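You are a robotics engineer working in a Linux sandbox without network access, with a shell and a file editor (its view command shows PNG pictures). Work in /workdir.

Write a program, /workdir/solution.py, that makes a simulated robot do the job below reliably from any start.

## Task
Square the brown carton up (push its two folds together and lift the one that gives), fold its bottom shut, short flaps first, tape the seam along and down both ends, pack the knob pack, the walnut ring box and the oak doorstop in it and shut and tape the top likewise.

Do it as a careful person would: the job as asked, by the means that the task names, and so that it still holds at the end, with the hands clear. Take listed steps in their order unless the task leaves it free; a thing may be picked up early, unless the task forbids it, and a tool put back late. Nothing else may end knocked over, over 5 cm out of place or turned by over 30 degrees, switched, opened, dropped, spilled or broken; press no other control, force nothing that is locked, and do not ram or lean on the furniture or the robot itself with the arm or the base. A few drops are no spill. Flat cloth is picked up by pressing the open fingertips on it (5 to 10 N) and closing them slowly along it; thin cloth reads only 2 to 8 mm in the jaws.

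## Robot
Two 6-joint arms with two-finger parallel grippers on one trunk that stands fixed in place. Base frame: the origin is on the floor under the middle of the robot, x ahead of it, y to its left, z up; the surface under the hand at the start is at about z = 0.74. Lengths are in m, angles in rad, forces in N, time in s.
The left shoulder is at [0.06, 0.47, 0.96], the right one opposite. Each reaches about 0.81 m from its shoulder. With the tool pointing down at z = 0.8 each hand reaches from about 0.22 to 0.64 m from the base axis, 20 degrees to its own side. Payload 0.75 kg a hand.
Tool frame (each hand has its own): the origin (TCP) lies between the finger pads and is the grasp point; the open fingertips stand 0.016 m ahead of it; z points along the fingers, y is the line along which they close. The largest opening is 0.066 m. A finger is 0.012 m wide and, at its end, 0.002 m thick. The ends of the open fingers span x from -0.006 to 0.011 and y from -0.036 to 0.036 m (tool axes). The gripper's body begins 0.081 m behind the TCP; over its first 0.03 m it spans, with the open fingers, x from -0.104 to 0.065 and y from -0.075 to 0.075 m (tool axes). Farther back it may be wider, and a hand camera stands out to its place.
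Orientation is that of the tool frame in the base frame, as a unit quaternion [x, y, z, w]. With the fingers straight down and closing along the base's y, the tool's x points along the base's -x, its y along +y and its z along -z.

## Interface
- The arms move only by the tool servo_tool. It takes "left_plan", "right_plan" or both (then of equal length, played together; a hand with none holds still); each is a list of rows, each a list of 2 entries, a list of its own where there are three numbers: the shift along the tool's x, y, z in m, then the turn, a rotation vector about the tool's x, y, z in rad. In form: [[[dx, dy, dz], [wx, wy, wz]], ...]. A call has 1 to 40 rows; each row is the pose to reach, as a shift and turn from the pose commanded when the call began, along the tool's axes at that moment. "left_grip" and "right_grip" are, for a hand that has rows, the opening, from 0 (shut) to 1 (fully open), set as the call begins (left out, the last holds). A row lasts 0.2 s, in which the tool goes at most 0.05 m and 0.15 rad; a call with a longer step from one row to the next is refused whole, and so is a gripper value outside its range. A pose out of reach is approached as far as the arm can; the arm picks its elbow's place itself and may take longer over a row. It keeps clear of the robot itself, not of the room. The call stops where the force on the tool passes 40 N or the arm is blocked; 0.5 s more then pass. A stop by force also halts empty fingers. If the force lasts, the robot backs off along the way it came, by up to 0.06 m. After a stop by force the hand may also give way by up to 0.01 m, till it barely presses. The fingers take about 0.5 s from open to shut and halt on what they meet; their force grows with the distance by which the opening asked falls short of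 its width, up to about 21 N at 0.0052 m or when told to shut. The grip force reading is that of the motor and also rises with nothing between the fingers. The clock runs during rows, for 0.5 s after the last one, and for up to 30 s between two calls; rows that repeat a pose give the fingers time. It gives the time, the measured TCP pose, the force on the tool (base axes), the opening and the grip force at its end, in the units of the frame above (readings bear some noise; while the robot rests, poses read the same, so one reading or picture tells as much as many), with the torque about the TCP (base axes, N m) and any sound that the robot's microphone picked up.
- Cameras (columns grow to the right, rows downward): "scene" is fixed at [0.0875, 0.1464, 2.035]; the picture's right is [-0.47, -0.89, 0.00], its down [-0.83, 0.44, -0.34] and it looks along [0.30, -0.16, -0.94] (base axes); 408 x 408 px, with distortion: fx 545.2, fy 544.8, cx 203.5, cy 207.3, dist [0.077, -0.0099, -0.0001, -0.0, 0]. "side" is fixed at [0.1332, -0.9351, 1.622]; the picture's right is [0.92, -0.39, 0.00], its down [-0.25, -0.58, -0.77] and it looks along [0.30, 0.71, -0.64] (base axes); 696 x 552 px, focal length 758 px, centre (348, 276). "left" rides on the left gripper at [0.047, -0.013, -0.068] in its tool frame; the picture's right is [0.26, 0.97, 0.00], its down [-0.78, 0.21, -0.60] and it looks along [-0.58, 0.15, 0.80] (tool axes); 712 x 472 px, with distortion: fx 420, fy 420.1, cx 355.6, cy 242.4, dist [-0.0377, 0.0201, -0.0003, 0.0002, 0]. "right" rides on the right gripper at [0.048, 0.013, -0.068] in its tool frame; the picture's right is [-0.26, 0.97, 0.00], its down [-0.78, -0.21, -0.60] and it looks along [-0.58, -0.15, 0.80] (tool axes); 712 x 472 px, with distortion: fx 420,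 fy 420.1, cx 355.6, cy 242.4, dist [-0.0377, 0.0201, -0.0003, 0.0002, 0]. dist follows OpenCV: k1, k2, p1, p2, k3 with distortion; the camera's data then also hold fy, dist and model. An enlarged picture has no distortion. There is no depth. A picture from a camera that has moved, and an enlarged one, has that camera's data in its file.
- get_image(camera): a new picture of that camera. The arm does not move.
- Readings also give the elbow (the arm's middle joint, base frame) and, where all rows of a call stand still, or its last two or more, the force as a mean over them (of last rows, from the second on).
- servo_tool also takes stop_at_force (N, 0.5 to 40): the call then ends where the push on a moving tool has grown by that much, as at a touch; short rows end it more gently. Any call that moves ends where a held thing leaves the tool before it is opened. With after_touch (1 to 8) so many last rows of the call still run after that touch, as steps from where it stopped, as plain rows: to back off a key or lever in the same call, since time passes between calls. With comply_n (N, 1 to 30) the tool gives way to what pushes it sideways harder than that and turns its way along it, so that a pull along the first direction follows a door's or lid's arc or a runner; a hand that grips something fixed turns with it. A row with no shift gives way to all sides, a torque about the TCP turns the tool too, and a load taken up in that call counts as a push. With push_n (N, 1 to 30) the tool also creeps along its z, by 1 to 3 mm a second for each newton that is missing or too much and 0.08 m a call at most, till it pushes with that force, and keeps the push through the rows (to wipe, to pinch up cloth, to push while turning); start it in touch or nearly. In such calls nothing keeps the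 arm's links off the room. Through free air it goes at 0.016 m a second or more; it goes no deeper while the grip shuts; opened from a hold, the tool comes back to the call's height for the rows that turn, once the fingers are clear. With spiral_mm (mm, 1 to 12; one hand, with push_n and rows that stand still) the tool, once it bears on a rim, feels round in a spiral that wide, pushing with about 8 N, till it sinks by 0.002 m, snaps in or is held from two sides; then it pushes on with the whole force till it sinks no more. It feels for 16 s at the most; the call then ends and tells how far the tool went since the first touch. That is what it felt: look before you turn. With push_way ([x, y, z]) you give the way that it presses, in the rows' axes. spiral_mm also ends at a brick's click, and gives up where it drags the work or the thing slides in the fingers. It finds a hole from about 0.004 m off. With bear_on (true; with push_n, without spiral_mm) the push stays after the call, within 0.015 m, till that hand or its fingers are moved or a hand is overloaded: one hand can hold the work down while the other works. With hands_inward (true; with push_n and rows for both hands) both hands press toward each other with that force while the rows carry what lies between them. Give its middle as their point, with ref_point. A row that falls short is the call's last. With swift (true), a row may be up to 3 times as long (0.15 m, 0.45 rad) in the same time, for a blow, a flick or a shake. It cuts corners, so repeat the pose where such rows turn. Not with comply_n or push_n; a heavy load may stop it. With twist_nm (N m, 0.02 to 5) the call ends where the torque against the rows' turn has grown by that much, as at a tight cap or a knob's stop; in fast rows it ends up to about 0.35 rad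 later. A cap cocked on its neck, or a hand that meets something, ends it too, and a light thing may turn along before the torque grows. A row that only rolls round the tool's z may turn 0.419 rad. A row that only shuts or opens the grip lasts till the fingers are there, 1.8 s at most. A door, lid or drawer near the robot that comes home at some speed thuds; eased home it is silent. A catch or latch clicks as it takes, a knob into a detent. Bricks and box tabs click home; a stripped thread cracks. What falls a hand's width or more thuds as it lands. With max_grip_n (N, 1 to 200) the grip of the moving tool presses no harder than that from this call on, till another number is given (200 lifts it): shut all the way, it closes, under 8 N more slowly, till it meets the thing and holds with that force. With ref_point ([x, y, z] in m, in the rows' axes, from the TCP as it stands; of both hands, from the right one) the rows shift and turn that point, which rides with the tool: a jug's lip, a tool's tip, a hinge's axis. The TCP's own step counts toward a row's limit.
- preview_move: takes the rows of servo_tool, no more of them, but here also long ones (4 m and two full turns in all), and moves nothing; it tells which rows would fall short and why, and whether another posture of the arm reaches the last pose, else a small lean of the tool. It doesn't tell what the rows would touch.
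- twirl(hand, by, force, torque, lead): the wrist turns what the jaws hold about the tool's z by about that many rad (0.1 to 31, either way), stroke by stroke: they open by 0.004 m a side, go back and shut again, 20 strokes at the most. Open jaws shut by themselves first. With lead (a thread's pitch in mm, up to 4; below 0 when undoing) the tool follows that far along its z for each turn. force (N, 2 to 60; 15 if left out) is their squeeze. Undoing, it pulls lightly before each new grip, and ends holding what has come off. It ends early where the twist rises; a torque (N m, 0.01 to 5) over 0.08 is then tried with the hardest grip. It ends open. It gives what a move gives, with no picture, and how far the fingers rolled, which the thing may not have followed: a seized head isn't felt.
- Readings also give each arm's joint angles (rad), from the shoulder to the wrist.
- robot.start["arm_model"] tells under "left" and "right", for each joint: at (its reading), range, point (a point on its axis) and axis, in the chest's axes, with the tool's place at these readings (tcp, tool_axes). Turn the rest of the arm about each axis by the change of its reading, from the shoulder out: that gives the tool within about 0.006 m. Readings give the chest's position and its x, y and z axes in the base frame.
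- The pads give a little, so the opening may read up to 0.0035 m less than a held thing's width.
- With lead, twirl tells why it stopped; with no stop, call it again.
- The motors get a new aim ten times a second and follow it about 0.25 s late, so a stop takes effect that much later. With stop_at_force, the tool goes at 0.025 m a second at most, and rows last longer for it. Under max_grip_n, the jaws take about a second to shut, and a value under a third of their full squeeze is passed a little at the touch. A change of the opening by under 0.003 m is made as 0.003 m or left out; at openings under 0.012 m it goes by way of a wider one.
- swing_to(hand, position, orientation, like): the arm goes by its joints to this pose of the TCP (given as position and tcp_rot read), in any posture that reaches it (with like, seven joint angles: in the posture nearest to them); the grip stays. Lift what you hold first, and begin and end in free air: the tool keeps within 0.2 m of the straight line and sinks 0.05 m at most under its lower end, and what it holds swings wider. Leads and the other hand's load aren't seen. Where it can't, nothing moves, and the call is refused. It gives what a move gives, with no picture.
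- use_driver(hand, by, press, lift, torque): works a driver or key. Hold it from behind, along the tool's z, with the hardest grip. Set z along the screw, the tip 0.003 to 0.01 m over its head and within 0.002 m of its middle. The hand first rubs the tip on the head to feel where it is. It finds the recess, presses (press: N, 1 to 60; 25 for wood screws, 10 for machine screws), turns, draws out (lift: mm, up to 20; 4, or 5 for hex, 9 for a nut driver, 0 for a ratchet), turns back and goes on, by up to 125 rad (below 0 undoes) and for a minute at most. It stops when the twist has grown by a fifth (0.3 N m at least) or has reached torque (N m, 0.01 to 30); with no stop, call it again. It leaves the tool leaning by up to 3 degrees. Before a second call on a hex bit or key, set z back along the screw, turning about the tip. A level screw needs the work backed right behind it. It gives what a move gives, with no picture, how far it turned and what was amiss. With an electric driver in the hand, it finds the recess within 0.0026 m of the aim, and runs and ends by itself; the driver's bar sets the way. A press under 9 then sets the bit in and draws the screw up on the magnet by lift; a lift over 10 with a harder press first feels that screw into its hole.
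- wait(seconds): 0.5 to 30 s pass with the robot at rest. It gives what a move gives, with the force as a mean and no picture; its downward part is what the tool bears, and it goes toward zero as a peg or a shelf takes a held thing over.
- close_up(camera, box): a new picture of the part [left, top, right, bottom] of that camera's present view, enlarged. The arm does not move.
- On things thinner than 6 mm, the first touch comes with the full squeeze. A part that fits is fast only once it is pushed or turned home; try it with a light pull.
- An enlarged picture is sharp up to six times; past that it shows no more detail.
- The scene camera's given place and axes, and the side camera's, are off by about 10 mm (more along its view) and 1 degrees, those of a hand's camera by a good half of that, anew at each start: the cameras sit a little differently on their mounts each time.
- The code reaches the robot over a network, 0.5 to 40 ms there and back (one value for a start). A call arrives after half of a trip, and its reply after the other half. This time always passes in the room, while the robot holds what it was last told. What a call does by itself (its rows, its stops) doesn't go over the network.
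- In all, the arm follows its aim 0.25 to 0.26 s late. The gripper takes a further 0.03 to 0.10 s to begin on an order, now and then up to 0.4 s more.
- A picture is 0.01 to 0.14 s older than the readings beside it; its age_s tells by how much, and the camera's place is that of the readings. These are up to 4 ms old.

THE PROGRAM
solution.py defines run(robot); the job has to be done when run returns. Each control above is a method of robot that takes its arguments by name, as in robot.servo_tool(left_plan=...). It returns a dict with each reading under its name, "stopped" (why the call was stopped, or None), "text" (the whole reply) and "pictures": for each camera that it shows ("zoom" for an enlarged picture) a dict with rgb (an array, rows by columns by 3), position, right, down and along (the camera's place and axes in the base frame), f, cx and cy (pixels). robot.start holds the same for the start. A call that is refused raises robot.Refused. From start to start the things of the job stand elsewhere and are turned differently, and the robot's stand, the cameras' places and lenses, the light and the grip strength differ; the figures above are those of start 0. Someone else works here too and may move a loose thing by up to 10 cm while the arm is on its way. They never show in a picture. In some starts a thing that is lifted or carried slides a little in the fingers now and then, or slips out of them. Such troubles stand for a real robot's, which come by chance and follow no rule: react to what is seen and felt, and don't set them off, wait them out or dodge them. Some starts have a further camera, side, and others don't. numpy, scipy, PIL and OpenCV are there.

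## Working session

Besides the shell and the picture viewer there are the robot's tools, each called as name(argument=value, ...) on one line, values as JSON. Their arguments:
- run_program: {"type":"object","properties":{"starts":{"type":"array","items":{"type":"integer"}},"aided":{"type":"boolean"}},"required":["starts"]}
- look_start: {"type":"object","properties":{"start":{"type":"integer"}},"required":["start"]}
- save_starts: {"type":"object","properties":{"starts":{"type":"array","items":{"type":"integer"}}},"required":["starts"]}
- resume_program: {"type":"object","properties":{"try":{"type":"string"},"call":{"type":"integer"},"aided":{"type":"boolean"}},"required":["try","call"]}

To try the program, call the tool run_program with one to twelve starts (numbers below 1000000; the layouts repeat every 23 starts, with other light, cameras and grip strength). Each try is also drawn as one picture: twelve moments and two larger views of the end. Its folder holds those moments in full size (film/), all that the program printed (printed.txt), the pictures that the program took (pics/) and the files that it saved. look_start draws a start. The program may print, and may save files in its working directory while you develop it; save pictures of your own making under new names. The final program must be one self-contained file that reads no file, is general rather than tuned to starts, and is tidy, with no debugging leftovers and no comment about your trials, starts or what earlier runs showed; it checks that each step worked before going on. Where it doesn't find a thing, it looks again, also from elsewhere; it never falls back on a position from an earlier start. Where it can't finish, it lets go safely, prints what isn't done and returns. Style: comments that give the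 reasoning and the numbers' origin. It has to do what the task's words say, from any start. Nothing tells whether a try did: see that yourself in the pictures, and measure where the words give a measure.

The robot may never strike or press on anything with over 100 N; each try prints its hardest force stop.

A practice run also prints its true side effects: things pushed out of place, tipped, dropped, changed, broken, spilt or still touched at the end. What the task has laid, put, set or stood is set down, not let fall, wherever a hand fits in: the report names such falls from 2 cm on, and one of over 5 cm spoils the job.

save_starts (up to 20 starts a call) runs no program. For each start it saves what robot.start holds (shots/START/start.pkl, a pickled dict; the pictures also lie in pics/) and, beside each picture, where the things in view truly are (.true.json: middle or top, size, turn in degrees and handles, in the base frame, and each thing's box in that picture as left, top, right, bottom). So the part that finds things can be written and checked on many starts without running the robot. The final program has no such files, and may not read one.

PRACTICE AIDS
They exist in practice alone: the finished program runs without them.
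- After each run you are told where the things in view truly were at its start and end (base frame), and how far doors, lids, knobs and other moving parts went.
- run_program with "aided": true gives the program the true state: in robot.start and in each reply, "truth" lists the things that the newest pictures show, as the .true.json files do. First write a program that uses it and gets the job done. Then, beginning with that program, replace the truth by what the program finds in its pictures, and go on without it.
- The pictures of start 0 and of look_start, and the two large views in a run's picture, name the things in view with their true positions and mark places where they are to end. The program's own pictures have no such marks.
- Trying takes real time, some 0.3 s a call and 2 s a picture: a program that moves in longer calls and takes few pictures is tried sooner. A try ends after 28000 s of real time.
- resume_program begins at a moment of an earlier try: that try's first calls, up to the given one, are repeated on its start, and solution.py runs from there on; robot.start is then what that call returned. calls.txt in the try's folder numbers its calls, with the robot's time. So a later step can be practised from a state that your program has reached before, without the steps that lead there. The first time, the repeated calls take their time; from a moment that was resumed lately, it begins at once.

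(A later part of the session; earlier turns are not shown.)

```bash
cd /workdir; cat src/a_core.py
```

```text
"""Squares up a flat carton, shuts and tapes its bottom, packs three things, shuts and tapes its top.

Lengths are in metres. Poses are 4 x 4 matrices; a hand's pose is that of the point between its
fingertips, with the tool's axes. Joint angles are in radians, all other angles in degrees.
"""
import itertools
from collections import namedtuple
from functools import partial

import cv2
import numpy as np
from scipy.optimize import least_squares
from scipy.spatial.transform import Rotation

TABLE = 0.74        # height of the table top; both hands feel for it, which ties all heights to it
TIP = 0.016         # the fingertips stand this far ahead of the TCP
FULL_OPEN = 0.066


class Failed(Exception):
    """A step did not have the effect that it should have."""


# ---------------------------------------------------------------------------------------- geometry

def shift(x=0.0, y=0.0, z=0.0):
    pose = np.eye(4)
    pose[:3, 3] = x, y, z
    return pose


def motion(offset, rotvec):
    pose = shift(*offset)
    pose[:3, :3] = cv2.Rodrigues(np.asarray(rotvec, float))[0]
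    return pose


def turn_x(angle):
    return motion((0, 0, 0), (np.radians(angle), 0, 0))


def turn_y(angle):
    return motion((0, 0, 0), (0, np.radians(angle), 0))


def turn_z(angle):
    return motion((0, 0, 0), (0, 0, np.radians(angle)))


def on_table(x, y, yaw=0.0):
    return shift(x, y, TABLE) @ turn_z(yaw)


def yaw_of(pose):
    return np.degrees(np.arctan2(pose[1, 0], pose[0, 0]))


def rotvec_of(pose):
    return Rotation.from_matrix(pose[:3, :3]).as_rotvec()


def place(pose, points):
    return np.asarray(points, float) @ pose[:3, :3].T + pose[:3, 3]


def blend(a, b, share):
    """The pose that lies the given share of the way from a to b."""
    pose = a @ motion((0, 0, 0), share * rotvec_of(inv(a) @ b))
    pose[:3, 3] = a[:3, 3] + share * (b[:3, 3] - a[:3, 3])
    return pose


def distance(a, b):
    """How far apart two poses are, as a length and as an angle in radians."""
    return norm(a[:3, 3] - b[:3, 3]), norm(rotvec_of(inv(a) @ b))


def wrap(angle, period=360.0):
    return (angle + period / 2) % period - period / 2


def sin(angle):
    return np.sin(np.radians(angle))


def cos(angle):
    return np.cos(np.radians(angle))


def block(xs, ys, zs):
    """The corners of a block; its bounds are given in millimetres."""
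    return np.array(list(itertools.product(xs, ys, zs)), float) / 1000


inv, norm = np.linalg.inv, np.linalg.norm
DOWN = turn_y(180)  # fingers down and closing along y; the bulky side of the hand points to +x
LEVEL = np.eye(3)[:2]


# -------------------------------------------------------------------------------------------- arms

# The hand as convex solids, measured in pictures of it: finger rail, camera, bulky side, wrist.
HAND_BODY = [block((-21, 21), (-80, 80), (-122, -95)), block((22, 65), (-26, 26), (-113, -88)),
             block((-125, -22), (-22, 22), (-160, -113)), block((-35, 35), (-35, 35), (-230, -120))]


def fingers(width):
    """The last 45 mm of both fingers, which taper to their tips, as measured in pictures."""
    one = np.vstack([block((-1.4, 8.5), (0.2, 1.3), (0,)), block((-18.3, 17.2), (5.1, 21.5), (-45,))])
    return [(one + (0, width / 2, 0)) * (1, side, 1) for side in (1, -1)]


def whole_fingers(width, start=0.0):
    """Both fingers, generously, from a distance behind their tips up to the rail."""
    one = np.vstack([block((-3 - 0.4 * start, 10 + 0.3 * start), (-1, 3 + 0.5 * start), (1 - start,)),
                     block((-30, 30), (-1, 38), (-70, -95))])
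    return [(one + (0, width / 2, 0)) * (1, side, 1) for side in (1, -1)]


def hand_at(pose, width):
    return [place(pose, part) for part in HAND_BODY + whole_fingers(width)]


HAND_POINTS = np.vstack(hand_at(np.eye(4), FULL_OPEN))


class Arm:
    """One arm's kinematics, with the errors of its readings: an offset for each joint and a shift."""

    # Link lengths, and the upper arm's built-in bend, as robot.start["arm_model"] has them.
    UPPER, FORE, HAND, BEND = 0.3059, 0.3000, 0.1997 + TIP, 0.1974
    REACH = 0.592   # of the wrist; a stretched arm cannot make up for its sag
    STIFFNESS = np.array([72, 225, 220, 95, 140, 30])   # N m per rad, from the joints' lag under known loads

    def __init__(self, name, start):
        self.name = name
        self.side = 1 if name == "left" else -1
        model = start["arm_model"][name]
        self.shoulder = np.add(model["point"][1], start["chest position"])
        self.limits = np.delete(model["range"], 2, axis=0) + (0.02, -0.02)  # joint 3 is a dummy
        self.errors = np.zeros(9)
        self.load = []      # what the hand holds, as solids in its own frame
        self.busy = False   # it holds the work, and must not be parked for a better view
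        self.far = 0.615    # the leaflets' stands begin here at the nearest
        self.read(start)
        self.rebase()

    def read(self, reply):
        self.joints = np.delete(reply[self.name + "_joint angles"], 2)
        turned = Rotation.from_quat(reply[self.name + "_tcp_rot"]).as_rotvec()
        self.reading = motion(reply[self.name + "_position"], turned) @ shift(z=TIP)
        self.width = reply[self.name + "_grip_width"]

    def rebase(self):
        """Takes the measured pose for the commanded one, as the robot does after a stop."""
        self.command = self.reading
        self.aim_at(self.joints)

    def aim_at(self, posture):
        self.goal, self.posture = self.actual(posture), posture
        self.lead = np.zeros(3)     # how far the command has to lie beyond the goal for the hand to get there
        self.force = np.zeros(3)    # what the fingertips are to push with at the goal

    def leaning(self, lean, roll):
        """The hand's attitude, leaning out to its own side. At a roll of 90 its bulky side is outward, at -90 inward."""
        return turn_x(-self.side * lean) @ turn_z(self.side * roll) @ DOWN

    def nominal(self, joints):
        waist, upper, elbow, roll, pitch, spin = np.degrees(joints)
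        base = shift(*self.shoulder) @ turn_z(-self.side * waist)
        wrist = (base @ turn_y(upper + np.degrees(self.BEND)) @ shift(z=self.UPPER)
                 @ turn_y(elbow - 90 - np.degrees(self.BEND)) @ shift(x=self.FORE))
        return (wrist @ turn_x(-self.side * roll) @ turn_y(pitch) @ turn_x(-self.side * spin)
                @ turn_y(90) @ shift(z=self.HAND))

    def actual(self, joints, errors=None):
        errors = self.errors if errors is None else errors
        return shift(*errors[6:]) @ self.nominal(joints + errors[:6])

    @property
    def pose(self):
        return self.actual(self.joints) @ inv(self.nominal(self.joints)) @ self.reading

    def give(self, joints, force):
        """How far the soft joints must be commanded past a posture for the fingertips to push with a force."""
        if not force.any():
            return 0.0
        jacobian = [(self.nominal(joints + step) - self.nominal(joints))[:3, 3] / 1e-5 for step in 1e-5 * np.eye(6)]
        return jacobian @ force / self.STIFFNESS

    def solids(self):
        """The whole arm as convex solids, a little too large, for telling what it hides."""
        pose, bulk = self.pose, block(*[(-48, 48)] * 3)
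        waist, upper = np.degrees(self.joints[:2])
        elbow = place(shift(*self.shoulder) @ turn_z(-self.side * waist) @ turn_y(upper + np.degrees(self.BEND)),
                      (0, 0, self.UPPER))
        links = itertools.pairwise([self.shoulder, elbow, place(pose, (0, 0, -self.HAND))])
        return [np.vstack([bulk + a, bulk + b]) for a, b in links] + hand_at(pose, self.width)

    def wrist(self, pose):
        return pose[:3, 3] - self.HAND * pose[:3, 2] - self.errors[6:] - self.shoulder

    def solutions(self, pose):
        """Both postures (as they would be read) for a pose; one beyond reach gives the stretched arm."""
        wrist = self.wrist(pose)
        span = min(norm(wrist), self.UPPER + self.FORE - 0.004)
        azimuth, rise = np.arctan2(wrist[1], wrist[0]), np.arcsin(wrist[2] / norm(wrist))
        at_shoulder = np.arccos((self.UPPER ** 2 + span ** 2 - self.FORE ** 2) / (2 * self.UPPER * span))
        at_wrist = np.arcsin(np.sin(at_shoulder) * self.UPPER / self.FORE)
        upper, droop = np.pi / 2 - rise - at_shoulder - self.BEND, at_wrist - rise
        rest = inv(turn_z(np.degrees(azimuth)) @ turn_y(np.degrees(droop))) @ pose @ turn_y(-90)
        found = []
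        for flip in (1, -1):
            roll = np.arctan2(flip * rest[1, 0], -flip * rest[2, 0])
            spin = np.arctan2(flip * rest[0, 1], flip * rest[0, 2])
            joints = np.array([-self.side * azimuth, upper, droop + np.pi / 2 - upper, -self.side * roll,
                               flip * np.arccos(np.clip(rest[0, 0], -1, 1)), -self.side * spin])
            found.append(wrap(joints - self.errors[:6], 2 * np.pi))
        return found

    def follow(self, poses, posture, slack):
        """The postures that lead through neighbouring poses from the given one on."""
        path = []
        for pose in poses:
            turns = [wrap(joints - posture, 2 * np.pi) for joints in self.solutions(pose)]
            posture = np.clip(posture + min(turns, key=norm), *self.limits.T)
            short, askew = distance(self.actual(posture), pose)
            if short > slack or askew > 10 * slack:
                raise Failed(f"the {self.name} arm does not reach {np.round(pose[:3, 3], 3)}")
            path.append(posture)
        return path

    def posture_for(self, poses):
        """The posture from which the arm gets through all poses farthest from its joints' ends, or None."""
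        if max(norm(self.wrist(pose)) for pose in poses) > self.REACH:
            return None
        dense = [poses[0]] + interpolate({self: poses[0]}, {self: poses}, 0.03, 0.2)[self]
        best, best_room = None, -np.inf
        for first in self.solutions(poses[0]):
            try:
                path = np.array(self.follow(dense, first, slack=0.002))
            except Failed:
                continue
            room = min((path - self.limits[:, 0])[:, 3:].min(), (self.limits[:, 1] - path)[:, 3:].min())
            if room > best_room:
                best, best_room = path[0], room
        return best

    def parked(self, wrist):
        """The arm drawn in high and to its own side, out of the scene camera's view of the work."""
        return np.r_[-0.7, -0.65, 2.2, wrist]

    def route(self, end, obstacles):
        """Postures up to `end`, so close to each other that the robot follows the same joint path."""
        def through(*stops):
            return [joints for a, b in itertools.pairwise(stops)
                    for joints in np.linspace(a, b, int(np.abs(b - a).max() / 0.12) + 2)[1:]]

        start = self.posture
        floor = min(TABLE + 0.08, *(self.outline(joints)[:, 2].min() - 0.005 for joints in (start, end)))
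        for share in (0, 0.3, 0.6, 1):    # the arm is drawn in no more than it needs to be
            path = through(start, *(joints + share * (self.parked(joints[3:]) - joints) for joints in (start, end)), end)
            if self.stays_clear(path, floor, obstacles):
                break
        return path

    def outline(self, joints):
        return place(self.actual(joints), np.vstack([HAND_POINTS, *self.load]))

    def stays_clear(self, postures, floor, obstacles=()):
        """Whether hand and load stay above a floor, the robot's stand and upright cylinders, and short of the leaflets.

        Those that face the robot lean back; those that face away overhang to 35 mm behind their foot.
        """
        x, y, z = np.vstack([self.outline(joints) for joints in postures]).T
        return (np.all(z > np.where(x < 0.23, 0.85, floor))
                and np.all((x < self.far + np.minimum(0.005 + 0.45 * (z - TABLE), 0.03)) | (z > 1.03))
                and all(np.all((z > top) | (np.hypot(x - cx, y - cy) > radius)) for cx, cy, radius, top in obstacles))


def interpolate(starts, paths, step, turn):
    """Fills in poses, the same number for each arm, so that none is more than a step from the last."""
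    dense = {arm: [starts[arm]] for arm in paths}
    for i in range(max(map(len, paths.values()))):
        legs = {arm: (dense[arm][-1], path[min(i, len(path) - 1)]) for arm, path in paths.items()}
        count = max(np.max(np.divide(distance(*leg), (step, turn))) for leg in legs.values())
        count = max(1, int(np.ceil(count - 1e-6)))
        for arm, leg in legs.items():
            dense[arm] += [blend(*leg, (j + 1) / count) for j in range(count)]
    return {arm: poses[1:] for arm, poses in dense.items()}


def together(steps):
    """Turns a list of poses for several hands into a path for each hand."""
    return {arm: [poses[arm] for poses in steps] for arm in steps[0]}


class Mover:
    """Moves the hands to true poses, in spite of the readings' errors and the soft joints."""

    def __init__(self, robot):
        self.robot = robot
        self.left, self.right = self.arms = Arm("left", robot.start), Arm("right", robot.start)

    def play(self, postures, grip=None, hold=1, **options):
        """Sends the arms through postures, as rows of tool poses."""
        paths = {arm: [arm.nominal(joints) @ shift(z=-TIP) for joints in path] for arm, path in postures.items()}
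        rows = interpolate({arm: arm.command @ shift(z=-TIP) for arm in paths}, paths, 0.048, 0.145)
        rows = {arm: poses + poses[-1:] * hold for arm, poses in rows.items()}
        if grip is not None:
            options.update({arm.name + "_grip": grip[arm] if isinstance(grip, dict) else grip for arm in rows})
        for first in range(0, max(map(len, rows.values())), 40):
            for arm, poses in rows.items():
                steps = [shift(z=TIP) @ inv(arm.command) @ pose for pose in poses[first:first + 40]]
                options[arm.name + "_plan"] = [[s[:3, 3].tolist(), rotvec_of(s).tolist()] for s in steps]
                arm.command = poses[first:first + 40][-1] @ shift(z=TIP)
            reply = self.robot.servo_tool(**options)
            trouble = reply["stopped"] or next((reply[key] for key in reply if "out of reach" in key), None)
            for arm in self.arms:
                arm.read(reply)
                if reply["stopped"] or any(key.startswith(arm.name) and "out of reach" in key for key in reply):
                    arm.rebase()
            if trouble:
                raise Failed(trouble)

    def move(self, paths, step=0.03, turn=0.12, push=None, **options):
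        """Moves straight through true poses; on the way each hand's push changes to the given one, or to none."""
        paths = {arm: path if isinstance(path, list) else [path] for arm, path in paths.items()}
        dense = interpolate({arm: arm.goal for arm in paths}, paths, step, turn)
        postures = {arm: arm.follow([shift(*arm.lead) @ pose for pose in poses], arm.posture, 0.012 + norm(arm.lead))
                    for arm, poses in dense.items()}
        forces = {arm: np.linspace(arm.force, (push or {}).get(arm, np.zeros(3)), len(path) + 1)[1:]
                  for arm, path in postures.items()}
        self.play({arm: [joints + arm.give(joints, force) for joints, force in zip(path, forces[arm])]
                   for arm, path in postures.items()}, **options)
        for arm, poses in dense.items():
            arm.goal, arm.posture, arm.force = poses[-1], postures[arm][-1], forces[arm][-1]

    def learn(self, arms, axes=np.eye(3), point=(0, 0, 0), within=0.0):
        """Leads from now on by what the hands' point trails along the axes. Returns the arms that trailed."""
        lags = {arm: axes.T @ axes @ (place(arm.goal, point) - place(arm.pose, point)) for arm in arms}
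        trailing = [arm for arm in arms if norm(lags[arm]) > within]
        for arm in trailing:
            arm.lead = np.clip(arm.lead + 0.9 * lags[arm], -0.03, 0.03)
        return trailing

    def settle(self, paths, within=0.002, axes=np.eye(3), point=(0, 0, 0), **options):
        """Moves, then corrects along the given axes until the hands' point is where it should be."""
        self.move(paths, **options)
        for _ in range(4):
            trailing = self.learn(paths, axes, point, within)
            if not trailing:
                break
            self.stay(trailing)

    def stay(self, arms, **options):
        self.move({arm: arm.goal for arm in arms}, push={arm: arm.force for arm in arms}, **options)

    def grip(self, arms, width):
        self.stay(arms, grip=min(width / FULL_OPEN, 1.0), hold=3)

    def rise(self, arms, height, **options):
        self.move({arm: shift(z=height) @ arm.goal for arm in arms}, **options)

    @staticmethod
    def lag(arms):
        return max(distance(arm.pose, arm.goal)[0] for arm in arms)

    def obstacles(self):
        return []

    def swing(self, postures, **options):
        """Goes joint by joint to postures, by way of the parking place where the direct way is unsafe."""
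        for arm, end in postures.items():
            if arm.posture[4] * end[4] < 0:
                self.bend_over(arm, end)
        self.play({arm: arm.route(end, self.obstacles()) for arm, end in postures.items()}, **options)
        for arm, end in postures.items():
            arm.aim_at(end)
            if np.abs(arm.joints - end).max() > 0.5:
                arm.rebase()
                raise Failed(f"the {arm.name} arm ended in another posture")

    def bend_over(self, arm, end):
        """Bends the wrist to its other side. Rows of poses cannot lead through a straight wrist."""
        before, after = (arm.parked((end[3], np.copysign(0.5, joints[4]), end[5])) for joints in (arm.posture, end))
        self.swing({arm: before}, hold=0)
        tcp = arm.nominal(after) @ shift(z=-TIP)
        arm.read(self.robot.swing_to(hand=arm.name, position=tcp[:3, 3].tolist(), like=np.insert(after, 2, 0).tolist(),
                                     orientation=Rotation.from_matrix(tcp[:3, :3]).as_quat().tolist()))
        arm.command, arm.posture = arm.nominal(after), after

    def approach(self, plans, **options):
        """Swings to the first pose of each plan, in a posture that serves for the whole plan."""
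        postures = {arm: arm.posture_for(plan) for arm, plan in plans.items()}
        if any(posture is None for posture in postures.values()):
            raise Failed("the work is out of reach")
        self.swing(postures, **options)

    def park(self, *arms):
        away = {arm: arm.parked(arm.posture[3:]) for arm in arms or self.arms if not arm.busy}
        away = {arm: posture for arm, posture in away.items() if np.abs(posture - arm.posture).max() > 0.05}
        if away:
            self.swing(away)
```

```bash
cd /workdir; cat src/b_view.py src/c_cal.py
```

```text
# ---------------------------------------------------------------------------------------- pictures

# The part of the table that the job's things stand on; much of it is bare at any time.
TABLE_PATCH = np.dstack([*np.meshgrid(np.linspace(0.3, 0.6, 60), np.linspace(-0.55, 0.25, 160)),
                         np.full((160, 60), TABLE)])


class View:
    """A picture with its camera; `fix` takes the camera from its reported pose to its true one."""

    def __init__(self, picture, fix, tint=None, hidden=()):
        self.rgb = cv2.GaussianBlur(picture["rgb"].astype(np.float32), (0, 0), 0.8)
        axes = np.column_stack([picture["right"], picture["down"], picture["along"]])
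        self.reported = motion(picture["position"], Rotation.from_matrix(axes).as_rotvec())
        self.pose = fix @ self.reported
        self.focal = np.array([picture["f"], picture.get("fy", picture["f"])])
        self.centre = np.array([picture["cx"], picture["cy"]])
        self.radial = picture.get("dist", (0, 0))[:2]
        self.size = np.array(self.rgb.shape[1::-1])
        self.hidden = [solid for solid in hidden if place(inv(self.pose), solid)[:, 2].min() > 0.02]

        # Log ratios of the channels, taken from those of the grey table, cancel colour cast and shadows.
        red, green, blue = np.log(self.rgb + 8).transpose(2, 0, 1)
        tones = np.dstack([green, red - blue, red - green])
        pixels = self.project(TABLE_PATCH)
        ground = sample(tones, pixels)[self.shows(pixels)]
        ground = ground if len(ground) > 50 else tones[::8, ::8].reshape(-1, 3)
        ground = ground[ground[:, 0] > np.percentile(ground[:, 0], 85) - 0.5]
        apart = np.abs(ground[:, 1] - (np.percentile(ground[:, 1], 25) if tint is None else tint[0]))
        ground = np.median(ground[apart <= apart.min() + 0.06], axis=0)
        self.tint = ground[1:] if tint is None else tint
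        self.light, self.warm, self.red = (tones - np.float32([ground[0], *self.tint])).transpose(2, 0, 1)

    def project(self, points, pose=None):
        local = place(inv(self.pose if pose is None else pose), points)
        flat = local[..., :2] / np.maximum(local[..., 2:], 0.01)
        r2 = np.minimum((flat ** 2).sum(-1, keepdims=True), 2.0)
        return self.centre + self.focal * flat * (1 + self.radial[0] * r2 + self.radial[1] * r2 ** 2)

    def shows(self, pixels, margin=3):
        return np.all((pixels >= margin) & (pixels < self.size - margin), axis=-1)

    def pixel_size(self, point):
        return place(inv(self.pose), point)[..., 2] / self.focal[0]

    def onto(self, points, height):
        """Where the lines of sight through points meet a level plane."""
        rays = points - self.pose[:3, 3]
        return self.pose[:3, 3] + rays * ((height - self.pose[2, 3]) / rays[..., 2:])

    def mask(self, solids):
        """Which pixels lie within the outline of any of the convex solids."""
        mask = np.zeros(self.rgb.shape[:2], np.uint8)
        for solid in solids:
            cv2.fillConvexPoly(mask, cv2.convexHull(np.int32(self.project(solid) * 16)), 1, shift=4)
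        return mask

    def covers(self, solids, pixels):
        return sample(self.mask(solids), pixels[None])[0] > 0


def sample(image, pixels, outside=0.0):
    return cv2.remap(image, pixels.astype(np.float32), None, cv2.INTER_LINEAR, borderValue=outside)


class Edges:
    """Points on the outline of convex solids, each matched to the place nearby where a field drops.

    A field is a picture that is about 1 on the thing looked for and about 0 on the table.
    """

    def __init__(self, view, field, solids, reach, hidden=()):
        corners = np.vstack(solids)
        pixels = view.project(corners)
        scale = view.pixel_size(corners.mean(0))
        shares, normals, start = [], [], 0
        for solid in solids:
            hull = start + cv2.convexHull(pixels[start:start + len(solid)].astype(np.float32),
                                          returnPoints=False).ravel()
            for a, b in zip(hull, np.roll(hull, -1)):
                along = pixels[b] - pixels[a]
                count = min(int(norm(along) * scale / 0.003 + 0.7), 200)
                for t in (np.arange(count) + 0.5) / max(count, 1):
                    shares.append(np.bincount([a, b], [1 - t, t], len(corners)))
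                    normals.append(np.array([along[1], -along[0]]) / norm(along))
            start += len(solid)
        shares, normals = np.array(shares), np.array(normals)
        points = view.project(shares @ corners)
        beside = points + normals * max(0.002 / scale, 3)
        outline = ~view.covers(solids, beside)
        free = outline & view.shows(points, 6) & ~view.covers([*view.hidden, *hidden], beside)
        self.expected, self.in_sight = int(free.sum()), free.sum() / max(outline.sum(), 1)

        # The drop across 3 pixels to either side, at each offset along the outward normal.
        offsets = np.arange(-int(reach / scale) - 5, int(reach / scale) + 6)
        lines = points[:, None] + offsets[:, None] * normals[:, None]
        aside = normals[:, None, ::-1] * (1.5, -1.5)
        profile = sum(sample(field, lines + k * aside, np.nan) for k in (-1, 0, 1)) / 3
        drop = np.nan_to_num(cv2.filter2D(profile, -1, np.array([[1, 2, 2, 0, -2, -2, -1]]) / 5))
        weight = 1 - 0.5 * (offsets / offsets[-1]) ** 2
        best = 4 + np.argmax((drop * weight)[:, 4:-4], axis=1)
        before, peak, after = (drop[np.arange(len(best)), best + k] for k in (-1, 0, 1))
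        keep = free & (peak > 0.2) & (peak >= np.maximum(before, after))
        offset = offsets[best] + 0.5 * (after - before) / np.maximum(2 * peak - before - after, 1e-6)
        self.view, self.scale = view, scale
        self.shares, self.normals = shares[keep], normals[keep]
        self.found = (points + offset[:, None] * normals)[keep]

    def gaps(self, solids, camera=None):
        """How far the solids' outline lies from the edges found, in millimetres."""
        pixels = self.view.project(self.shares @ np.vstack(solids), camera)
        return ((pixels - self.found) * self.normals).sum(1) * self.scale * 1000

    def support(self, solids, within=2.0):
        """The share of the outline that the picture bears out."""
        return (np.abs(self.gaps(solids)) < within).sum() / max(self.expected, 1)


def robust(gaps, scale=1.0):
    """Residuals whose squares level off, so that stray edges have little say."""
    return np.sign(gaps) * scale * np.sqrt(np.log1p((gaps / scale) ** 2))


def fit(views, field, shape, guess, spread, reaches=(0.012, 0.006, 0.003)):
    """Adjusts the numbers that `shape` takes until its outline lies on the pictures' edges.

    Returns them with the share of the visible outline that agrees and the share that is visible.
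    """
    def residuals(steps, scale):
        solids = shape(guess + steps * spread)
        return np.concatenate([steps] + [robust(e.gaps(solids), scale) / scale for e in edges])

    steps = np.zeros(len(guess))
    for reach in reaches:
        edges = [Edges(view, field(view), shape(guess + steps * spread), reach) for view in views]
        steps = least_squares(residuals, steps, args=(300 * reach,), max_nfev=15).x
    found = guess + steps * spread
    support = np.average([e.support(shape(found)) for e in edges], weights=[e.expected + 1 for e in edges])
    return found, support, max(e.in_sight for e in edges)


def search(view, field, solids, centre, extent, yaws, grid=0.003):
    """The best coarse match of solids, given about the origin, within an extent of a centre: (score, x, y, yaw).

    The field should be high within the solids and low in a band around them. The picture is laid out
    on a level plane for this, so that the shape looks much the same everywhere.
    """
    corners = np.vstack(solids)
    height = centre[2] + corners[:, 2].mean()
    half = int((1.15 * norm(view.onto(corners + centre, height)[:, :2] - centre[:2], axis=1).max() + 0.015) / grid)
    play = np.int32(np.divide(extent, grid))
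    xs, ys = np.meshgrid(*(centre[i] + np.arange(-half - play[i], half + play[i] + 1) * grid for i in (0, 1)))
    field = np.where(view.mask(view.hidden), 0.3, np.clip(field, 0, 1)).astype(np.float32)
    flat = sample(field, view.project(np.dstack([xs, ys, np.full_like(xs, height)])), 0.3)
    band = cv2.getStructuringElement(cv2.MORPH_ELLIPSE, (2 * int(0.008 / grid) + 1,) * 2)
    best = (-np.inf,)
    for yaw in yaws:
        mask = np.zeros((2 * half + 1,) * 2, np.float32)
        for solid in solids:
            shadow = view.onto(place(shift(*centre) @ turn_z(yaw), solid), height)[:, :2] - centre[:2]
            cv2.fillConvexPoly(mask, cv2.convexHull(np.int32((shadow / grid + half) * 16)), 1, shift=4)
        around = cv2.dilate(mask, band) - mask
        scores = cv2.matchTemplate(flat, mask / mask.sum() - around / around.sum(), cv2.TM_CCORR)
        _, top, _, spot = cv2.minMaxLoc(scores)
        best = max(best, (top, *(centre[:2] + (spot - play) * grid), yaw))
    return best


# ------------------------------------------------------------------------------------- calibration

def darkness(view):
    """The field of the black fingers: the brightest colour channel, on a log scale, from the picture's median."""
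    bright = np.log(view.rgb.max(2) + 15)
    return 1.4 * (np.median(bright) - bright)


class Rig(Mover):
    """The arms and the cameras, measured against each other and against the table."""

    # The errors to be expected, after the robot's description: joint offsets and shift; a camera's pose.
    ARM_SPREAD = np.r_[np.radians([0.5, 0.5, 0.5, 2.5, 2.5, 2.5]), [0.006] * 3]
    CAMERA_SPREAD = np.r_[[0.010] * 3, [np.radians(1.0)] * 3]

    def __init__(self, robot):
        super().__init__(robot)
        self.scene_fix, self.tints = np.eye(4), {}
        self.scene = View(robot.start["pictures"]["scene"], self.scene_fix)
        self.mounts = {arm: np.eye(4) for arm in self.arms}
        self.sightings, self.touches, self.unknowns = [], [], np.zeros(24)

    def view(self, camera, picture, fix):
        view = View(picture, fix, self.tints.get(camera), self.left.solids() + self.right.solids())
        self.tints[camera] = view.tint
        return view

    def overview(self):
        return self.view("scene", self.robot.get_image(camera="scene")["pictures"]["scene"], self.scene_fix)

    def zoom(self, point, size):
        """An enlarged scene picture of a square of the given size about a point."""
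        half = min(size / 2 / self.scene.pixel_size(point), self.scene.size.min() / 2)
        u, v = np.clip(self.scene.project(point), half, self.scene.size - half)
        box = [int(round(edge)) for edge in (u - half, v - half, u + half, v + half)]
        return self.view("scene", self.robot.close_up(camera="scene", box=box)["pictures"]["zoom"], self.scene_fix)

    def hand_view(self, arm):
        picture = self.robot.get_image(camera=arm.name)["pictures"][arm.name]
        view = self.view(arm.name, picture, arm.pose @ self.mounts[arm] @ inv(arm.reading))
        view.hidden += [place(arm.pose, np.vstack([tip, tip[:4] + 1.3 * (tip[4:] - tip[:4])]))
                        for tip in fingers(arm.width)]
        return view

    def calibrate(self):
        """Shows each hand to the scene camera in ten postures and to its own camera, and solves for all errors."""
        self.swing({arm: arm.parked(arm.posture[3:]) for arm in self.arms}, grip=1.0)
        backdrop = self.overview()
        for arm in self.arms:
            self.approach({arm: [shift(0.31, arm.side * 0.1 - 0.1, 0.86) @ DOWN]}, hold=2)
            self.measure_mount(arm)
            for posture in self.showing_postures(arm, backdrop):
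                self.swing({arm: posture}, hold=2)
                view = self.zoom(place(arm.pose, (0, 0, -0.02)), 0.2)
                self.sightings.append((arm, arm.joints, inv(arm.nominal(arm.joints)) @ arm.reading, view))
            self.park(arm)
        if self.solve(coarse=True) < 0.5:
            raise Failed("the fingertips are not seen where the arms put them")

    def measure_mount(self, arm):
        """The fingers seem displaced in the hand's own picture by just what its camera is off."""
        def displaced(x):
            return shift(*eye) @ motion(x[:3], x[3:]) @ shift(*-eye)

        view = self.hand_view(arm)
        eye = place(inv(arm.pose), view.pose[:3, 3])
        view.hidden = [place(arm.pose, root) for root in whole_fingers(FULL_OPEN, 30)]
        tips = [np.vstack([tip[:4], tip[:4] + 0.9 * (tip[4:] - tip[:4])]) for tip in fingers(FULL_OPEN)]
        found, support, _ = fit([view], darkness, lambda x: [place(arm.pose @ displaced(x), tip) for tip in tips],
                                np.zeros(6), 0.6 * self.CAMERA_SPREAD, (0.015, 0.008, 0.004, 0.002))
        if support > 0.6:
            self.mounts[arm] = inv(displaced(found))

    @staticmethod
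    def showing_postures(arm, backdrop):
        """Widely spread postures, with the wrist bent either way, that show the fingertips against a light ground."""
        light = cv2.erode(backdrop.light, np.ones((9, 9)))
        spread = np.random.default_rng(0)
        last = arm.posture
        for branch, leans in [(0, (10, 40)), (0, (40, 70))] * 3 + [(1, (65, 95)), (1, (30, 80))] * 2:
            for _ in range(1500):
                x, y, z = spread.uniform((0.28, -0.18, 0.82), (0.52, 0.22, 0.96))
                azimuth, lean, roll = spread.uniform((-50, leans[0], -180), (90, leans[1], 180))
                pose = (shift(x, arm.side * y - 0.04, z) @ turn_z(arm.side * azimuth) @ turn_x(-arm.side * lean)
                        @ DOWN @ turn_z(roll))
                tips = backdrop.project(place(pose, np.vstack(fingers(FULL_OPEN))))
                if not backdrop.shows(tips, 20).all() or sample(light, tips[None]).min() < -0.5:
                    continue
                posture = arm.solutions(pose)[branch]
                if (np.all((posture > arm.limits[:, 0] + 0.2) & (posture < arm.limits[:, 1] - 0.2))
                        and distance(arm.actual(posture), pose)[0] < 0.001 and abs(posture[4]) > 0.4
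                        and norm((posture - last)[3:]) > 0.9 and arm.stays_clear([posture], TABLE + 0.08)
                        and not backdrop.covers([place(pose, part) for part in HAND_BODY], tips).any()):
                    last = posture
                    yield posture
                    break

    def solve(self, coarse=False):
        """Fits arms and scene camera to the sightings and touches. Returns the share of edges that agree."""
        def unpack(x):
            eye = self.scene.reported[:3, 3]
            errors = {arm: x[6 + 9 * i:15 + 9 * i] * self.ARM_SPREAD for i, arm in enumerate(self.arms)}
            step = x[:6] * self.CAMERA_SPREAD
            return shift(*eye) @ motion(step[:3], step[3:]) @ shift(*-eye), errors

        def poses(records, errors):
            return [arm.actual(joints, errors[arm]) @ trim for arm, joints, trim, *_ in records]

        def residuals(x, scale):
            fix, errors = unpack(x)
            seen = [robust(e.gaps([place(pose, tips)], fix @ e.view.reported), scale) / scale
                    for e, pose in zip(edges, poses(self.sightings, errors))]
            felt = [(place(pose, np.vstack(fingers(0)))[:, 2].min() - TABLE) / 0.0003
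                    for pose in poses(self.touches, errors)]
            return np.concatenate([*seen, felt, x])

        tips = np.vstack(fingers(FULL_OPEN))
        for scale in [4.0] * coarse + [1.5, 0.8]:
            fix, errors = unpack(self.unknowns)
            edges = []
            for (*_, view), pose in zip(self.sightings, poses(self.sightings, errors)):
                view.pose, view.hidden = fix @ view.reported, []
                if scale > 2:   # at first the fingers may be centimetres from where they are expected
                    about = [place(pose, tip) - pose[:3, 3] for tip in fingers(FULL_OPEN)]
                    match = search(view, darkness(view), about, pose[:3, 3], (0.05, 0.05), [0], grid=0.002)
                    pose = shift(*(match[1:3] - pose[:2, 3])) @ pose
                edges.append(Edges(view, darkness(view), [place(pose, tip) for tip in fingers(FULL_OPEN)], 0.005,
                                   [place(pose, part) for part in HAND_BODY + whole_fingers(FULL_OPEN, 42)]))
            self.unknowns = least_squares(residuals, self.unknowns, args=(scale,), max_nfev=25).x
        self.scene_fix, errors = unpack(self.unknowns)
        self.scene.pose = self.scene_fix @ self.scene.reported
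        for arm in self.arms:
            arm.errors = errors[arm]
            arm.goal = shift(*-arm.lead) @ arm.actual(arm.posture)
        return np.mean([e.support([place(pose, tips)], 1.0) for e, pose in zip(edges, poses(self.sightings, errors))])
```

```bash
cd /workdir; cat src/d_things.py src/e_look.py
```

```text
# ------------------------------------------------------------------------------------------ things

# The carton, measured in pictures: half its length and width to the middle of the board, and so on.
HALF_LENGTH, HALF_WIDTH, WALL, FLAP, BOARD = 0.097, 0.067, 0.096, 0.066, 0.0035
HALF_FLAT = 0.1613


def card(view):
    return np.minimum(view.warm, 0.6) / 0.35


def reddish(view):
    return np.clip(view.red - 0.08, 0, 0.45) / 0.3


def white_or_blue(view):
    return np.clip(view.light, -0.1, 0.25) / 0.35 + np.clip(-view.warm, 0, 0.6) / 0.4


class Thing:
    """Something on the table. Its state is x, y and yaw, followed by whatever else its shape takes."""

    def __init__(self, name, shape, period, state=(0.46, -0.02, 0.0), spread=(), field=card, area=(0.2, 0.3)):
        self.name, self.period, self.field = name, period, field
        self.shape = shape if callable(shape) else partial(list, shape)
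        self.state, self.spread = np.array(state, float), np.r_[0.02, 0.02, 10.0, spread]
        self.home, self.area = np.r_[state[:2], TABLE], area     # where to search: a centre and its extent
        self.size = 2 * norm(np.vstack(self.shape(*state[3:]))[:, :2], axis=1).max()
        self.seen = False

    @property
    def pose(self):
        return on_table(*self.state[:3])

    @property
    def top(self):
        return np.vstack(self.solids())[:, 2].max()

    def facing(self, yaw):
        """Of the poses in which it looks the same, the one nearest to a yaw."""
        return on_table(*self.state[:2], yaw + wrap(self.state[2] - yaw, self.period))

    def solids(self, state=None):
        state = self.state if state is None else state
        return [place(on_table(*state[:3]), solid) for solid in self.shape(*state[3:])]


class Item(Thing):
    """A thing to pack. It is taken across its y; `off_centre` is how far along its x a grip is still safe."""

    def __init__(self, name, solid, period, off_centre, field=card):
        super().__init__(name, [solid], period, field=field)
        self.width, self.height, self.off_centre = np.ptp(solid[:, 1]), solid[:, 2].max(), off_centre
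        self.opening = min(self.width + 0.02, FULL_OPEN)

    def grip(self, turn, along, tilt, lean=0):
        """A hand's pose in the item's frame, with the fingertips at least 7 mm below its top."""
        tips = shift(along, 0, self.height - (0.013 if lean else 0.010))
        return turn_z(turn) @ tips @ turn_x(lean) @ turn_y(-tilt) @ DOWN @ shift(x=-0.0035)


def make_items():
    """In the order of packing. The doorstop's +x is its tall end."""
    wedge = np.vstack([block((-55,), (-19, 19), (0, 4)), block((35, 50), (-19, 19), (34,)),
                       block((55,), (-19, 19), (0, 28))])
    return [Item("knob pack", block((-47.5, 47.5), (-25, 25), (0, 32)), 180, 0.033, white_or_blue),
            Item("oak doorstop", wedge, 360, 0.040),
            Item("walnut ring box", block((-27, 27), (-27, 27), (0, 38)), 90, 0.012)]


def cylinder(x, y, radius, zs):
    return np.array([(x + radius * cos(a), y + radius * sin(a), z) for a in range(0, 360, 15) for z in zs]) / 1000


# The tape gun as it lies, its nose toward +x: the roll, the handle, and the middle of the roller.
GUN_SHAPE = [cylinder(38, 9, 54, (3, 53)),
             np.vstack([block((-152, -22), (-28.5, -5.5), (16, 42)), block((-152, -22), (-24, -10), (9, 49))])]
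ROLLER = np.array([0.141, -0.050, 0.029])

# Flat, the carton's x runs from the fold that stays down to the one that gives; +y is its top.
FLAT_SHAPE = [block((-161.3, 161.3), (-48, 48), (0, 9)), block((-157.6, 157.6), (-114, 114), (0, 9))]


def lying_shape(angle):
    """The carton lying on a long wall, with its short walls at an angle to that; the origin is under that wall."""
    base = block((-98.5, 98.5), (-114, 114), (0,))
    return [np.vstack([base, base + (0.134 * cos(angle), 0, 0.134 * sin(angle) + BOARD)])]


def standing_shape(rim, shear, *flaps):
    """The standing carton, with x along the seam. An upper flap stands upright at 0 degrees and is shut at 90."""
    askew = np.array([[1, 0, 0], [sin(shear), cos(shear), 0], [0, 0, 1]])
    solids = [block((-98.7, 98.7), (-68.7, 68.7), (0, 1000 * rim + 2))]
    for turn, out, half, angle in zip((0, 180, 90, 270), (97, 97, 67, 67), (63, 63, 93, 93), flaps):
        solids.append(place(turn_z(turn) @ shift(out / 1000, 0, rim) @ turn_y(-angle),
                            block((-1.7, 1.7), (-half, half), (0, 1000 * FLAP))))
    return [solid @ askew for solid in solids]


class Plan:
    """The table seen from above as a grid of 4 mm cells, for telling what is in the way."""

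    CELL, ORIGIN, SHAPE = 0.004, np.array([0.1, -0.7]), (300, 175)

    @classmethod
    def points(cls):
        rows, columns = np.indices(cls.SHAPE)
        return np.dstack([cls.ORIGIN + cls.CELL * np.dstack([columns, rows]), np.full(cls.SHAPE, TABLE)])

    @classmethod
    def covered(cls, solids, below=0.045, margin=0.0):
        """The cells under those parts of convex solids that are lower than `below` over the table."""
        cells = np.zeros(cls.SHAPE, np.uint8)
        for solid in solids:
            low, high = solid[solid[:, 2] < TABLE + below], solid[solid[:, 2] >= TABLE + below, None]
            if len(low):
                cuts = low + (high - low) * (TABLE + below - low[:, 2:]) / (high[..., 2:] - low[:, 2:])
                outline = (np.vstack([low, *cuts])[:, :2] - cls.ORIGIN) / cls.CELL
                cv2.fillConvexPoly(cells, cv2.convexHull(np.int32(outline * 16)), 1, shift=4)
        return cv2.distanceTransform(1 - cells, cv2.DIST_L2, 3) <= margin / cls.CELL if margin else cells > 0


class Watcher(Rig):
    """Finds the things and keeps track of them."""

    def __init__(self, robot):
        super().__init__(robot)
        self.carton = Thing("carton", FLAT_SHAPE, 180, (0.43, -0.15, 0.0))
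        self.gun = Thing("tape gun", GUN_SHAPE, 360, (0.46, -0.46, 0.0), field=reddish, area=(0.13, 0.18))
        self.items = make_items()     # those not yet packed

    def obstacles(self):
        carton = self.carton
        return [(*carton.state[:2], carton.size / 2 + 0.03, carton.top + 0.025)] if carton.top > TABLE + 0.03 else []

    def others(self, thing):
        return [solid for other in (self.carton, self.gun, *self.items) if other.seen and other is not thing
                for solid in other.solids()]

    def match(self, thing, views, state):
        """Takes the state that fits the pictures best near a given one, if they bear it out."""
        for view in views:
            view.hidden = view.hidden + self.others(thing)
        state, support, in_sight = fit(views, thing.field, thing.solids, state, thing.spread)
        self.note(thing, views, state, support, in_sight)
        if support < 0.7 or in_sight < 0.25:     # two long sides alone, or the gun's roll, give up to 0.65
            return False
        thing.state, thing.seen = state, True
        return True

    def note(self, *args):
        pass

    def close_view(self, thing, state):
        return self.zoom(np.vstack(thing.solids(state)).mean(0), 1.15 * thing.size + 0.08)

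    def glance(self, thing):
        """Looks where the thing was, with the arms where they are."""
        return self.match(thing, [self.close_view(thing, thing.state)], thing.state)

    def search_in(self, thing, view, centre, extent):
        field = thing.field(view) * (1 - view.mask(self.others(thing)))
        yaws = thing.state[2] + np.arange(-thing.period / 2, thing.period / 2, 5 if thing.size > 0.2 else 10)
        # A thing looks the same only over a part of the picture, so a wide area is searched in tiles.
        counts = np.int32(np.divide(extent, 0.2 * norm(view.pose[:3, 3] - centre))) + 1
        tiles = itertools.product(*(np.linspace(-e, e, 2 * n + 1)[1::2] for e, n in zip(extent, counts)), [0])
        _, *found = max(search(view, field, thing.shape(*thing.state[3:]), centre + tile, extent / counts, yaws)
                        for tile in tiles)
        return np.r_[found, thing.state[3:]]

    def find(self, thing):
        """Looks where the thing was, then all over the table from above, then from both hands."""
        if thing.seen and self.glance(thing):
            return
        self.park()
        state = self.search_in(thing, self.zoom(thing.home, 0.75), thing.home, thing.area)
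        if self.match(thing, [self.close_view(thing, state)], state):
            return
        outlooks = [(self.left, 0.12), (self.right, -0.12), (self.right, -0.45), (self.right, -0.33)]
        for arm, y in sorted(outlooks, key=lambda outlook: abs(outlook[1] - thing.state[1]))[:3]:
            if arm.busy or arm.load:
                continue
            self.approach({arm: [shift(0.28, y, 1.0) @ DOWN]}, grip=1.0, hold=2)
            view = self.hand_view(arm)
            state = self.search_in(thing, view, np.array([0.46, y, TABLE]), (0.2, 0.2))
            self.park(arm)
            if self.match(thing, [view], state):
                return
        thing.seen = False
        raise Failed(f"the {thing.name} is not to be seen")

    def close_in(self, thing, plan, by_hand=False, **options):
        """Brings the hands to the first poses of plan() and looks again, as somebody may have moved the thing."""
        for _ in range(4):
            paths, before = plan(), thing.pose
            self.approach(paths, hold=2, **options)
            self.learn(paths)
            views = [self.hand_view(arm) for arm in paths] if by_hand else [self.close_view(thing, thing.state)]
            if self.match(thing, views, thing.state) and np.all(np.less(distance(before, thing.pose), (0.015, 0.2))):
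                return
            self.park()
            self.find(thing)
        raise Failed(f"the {thing.name} is not where the hands go for it")
```

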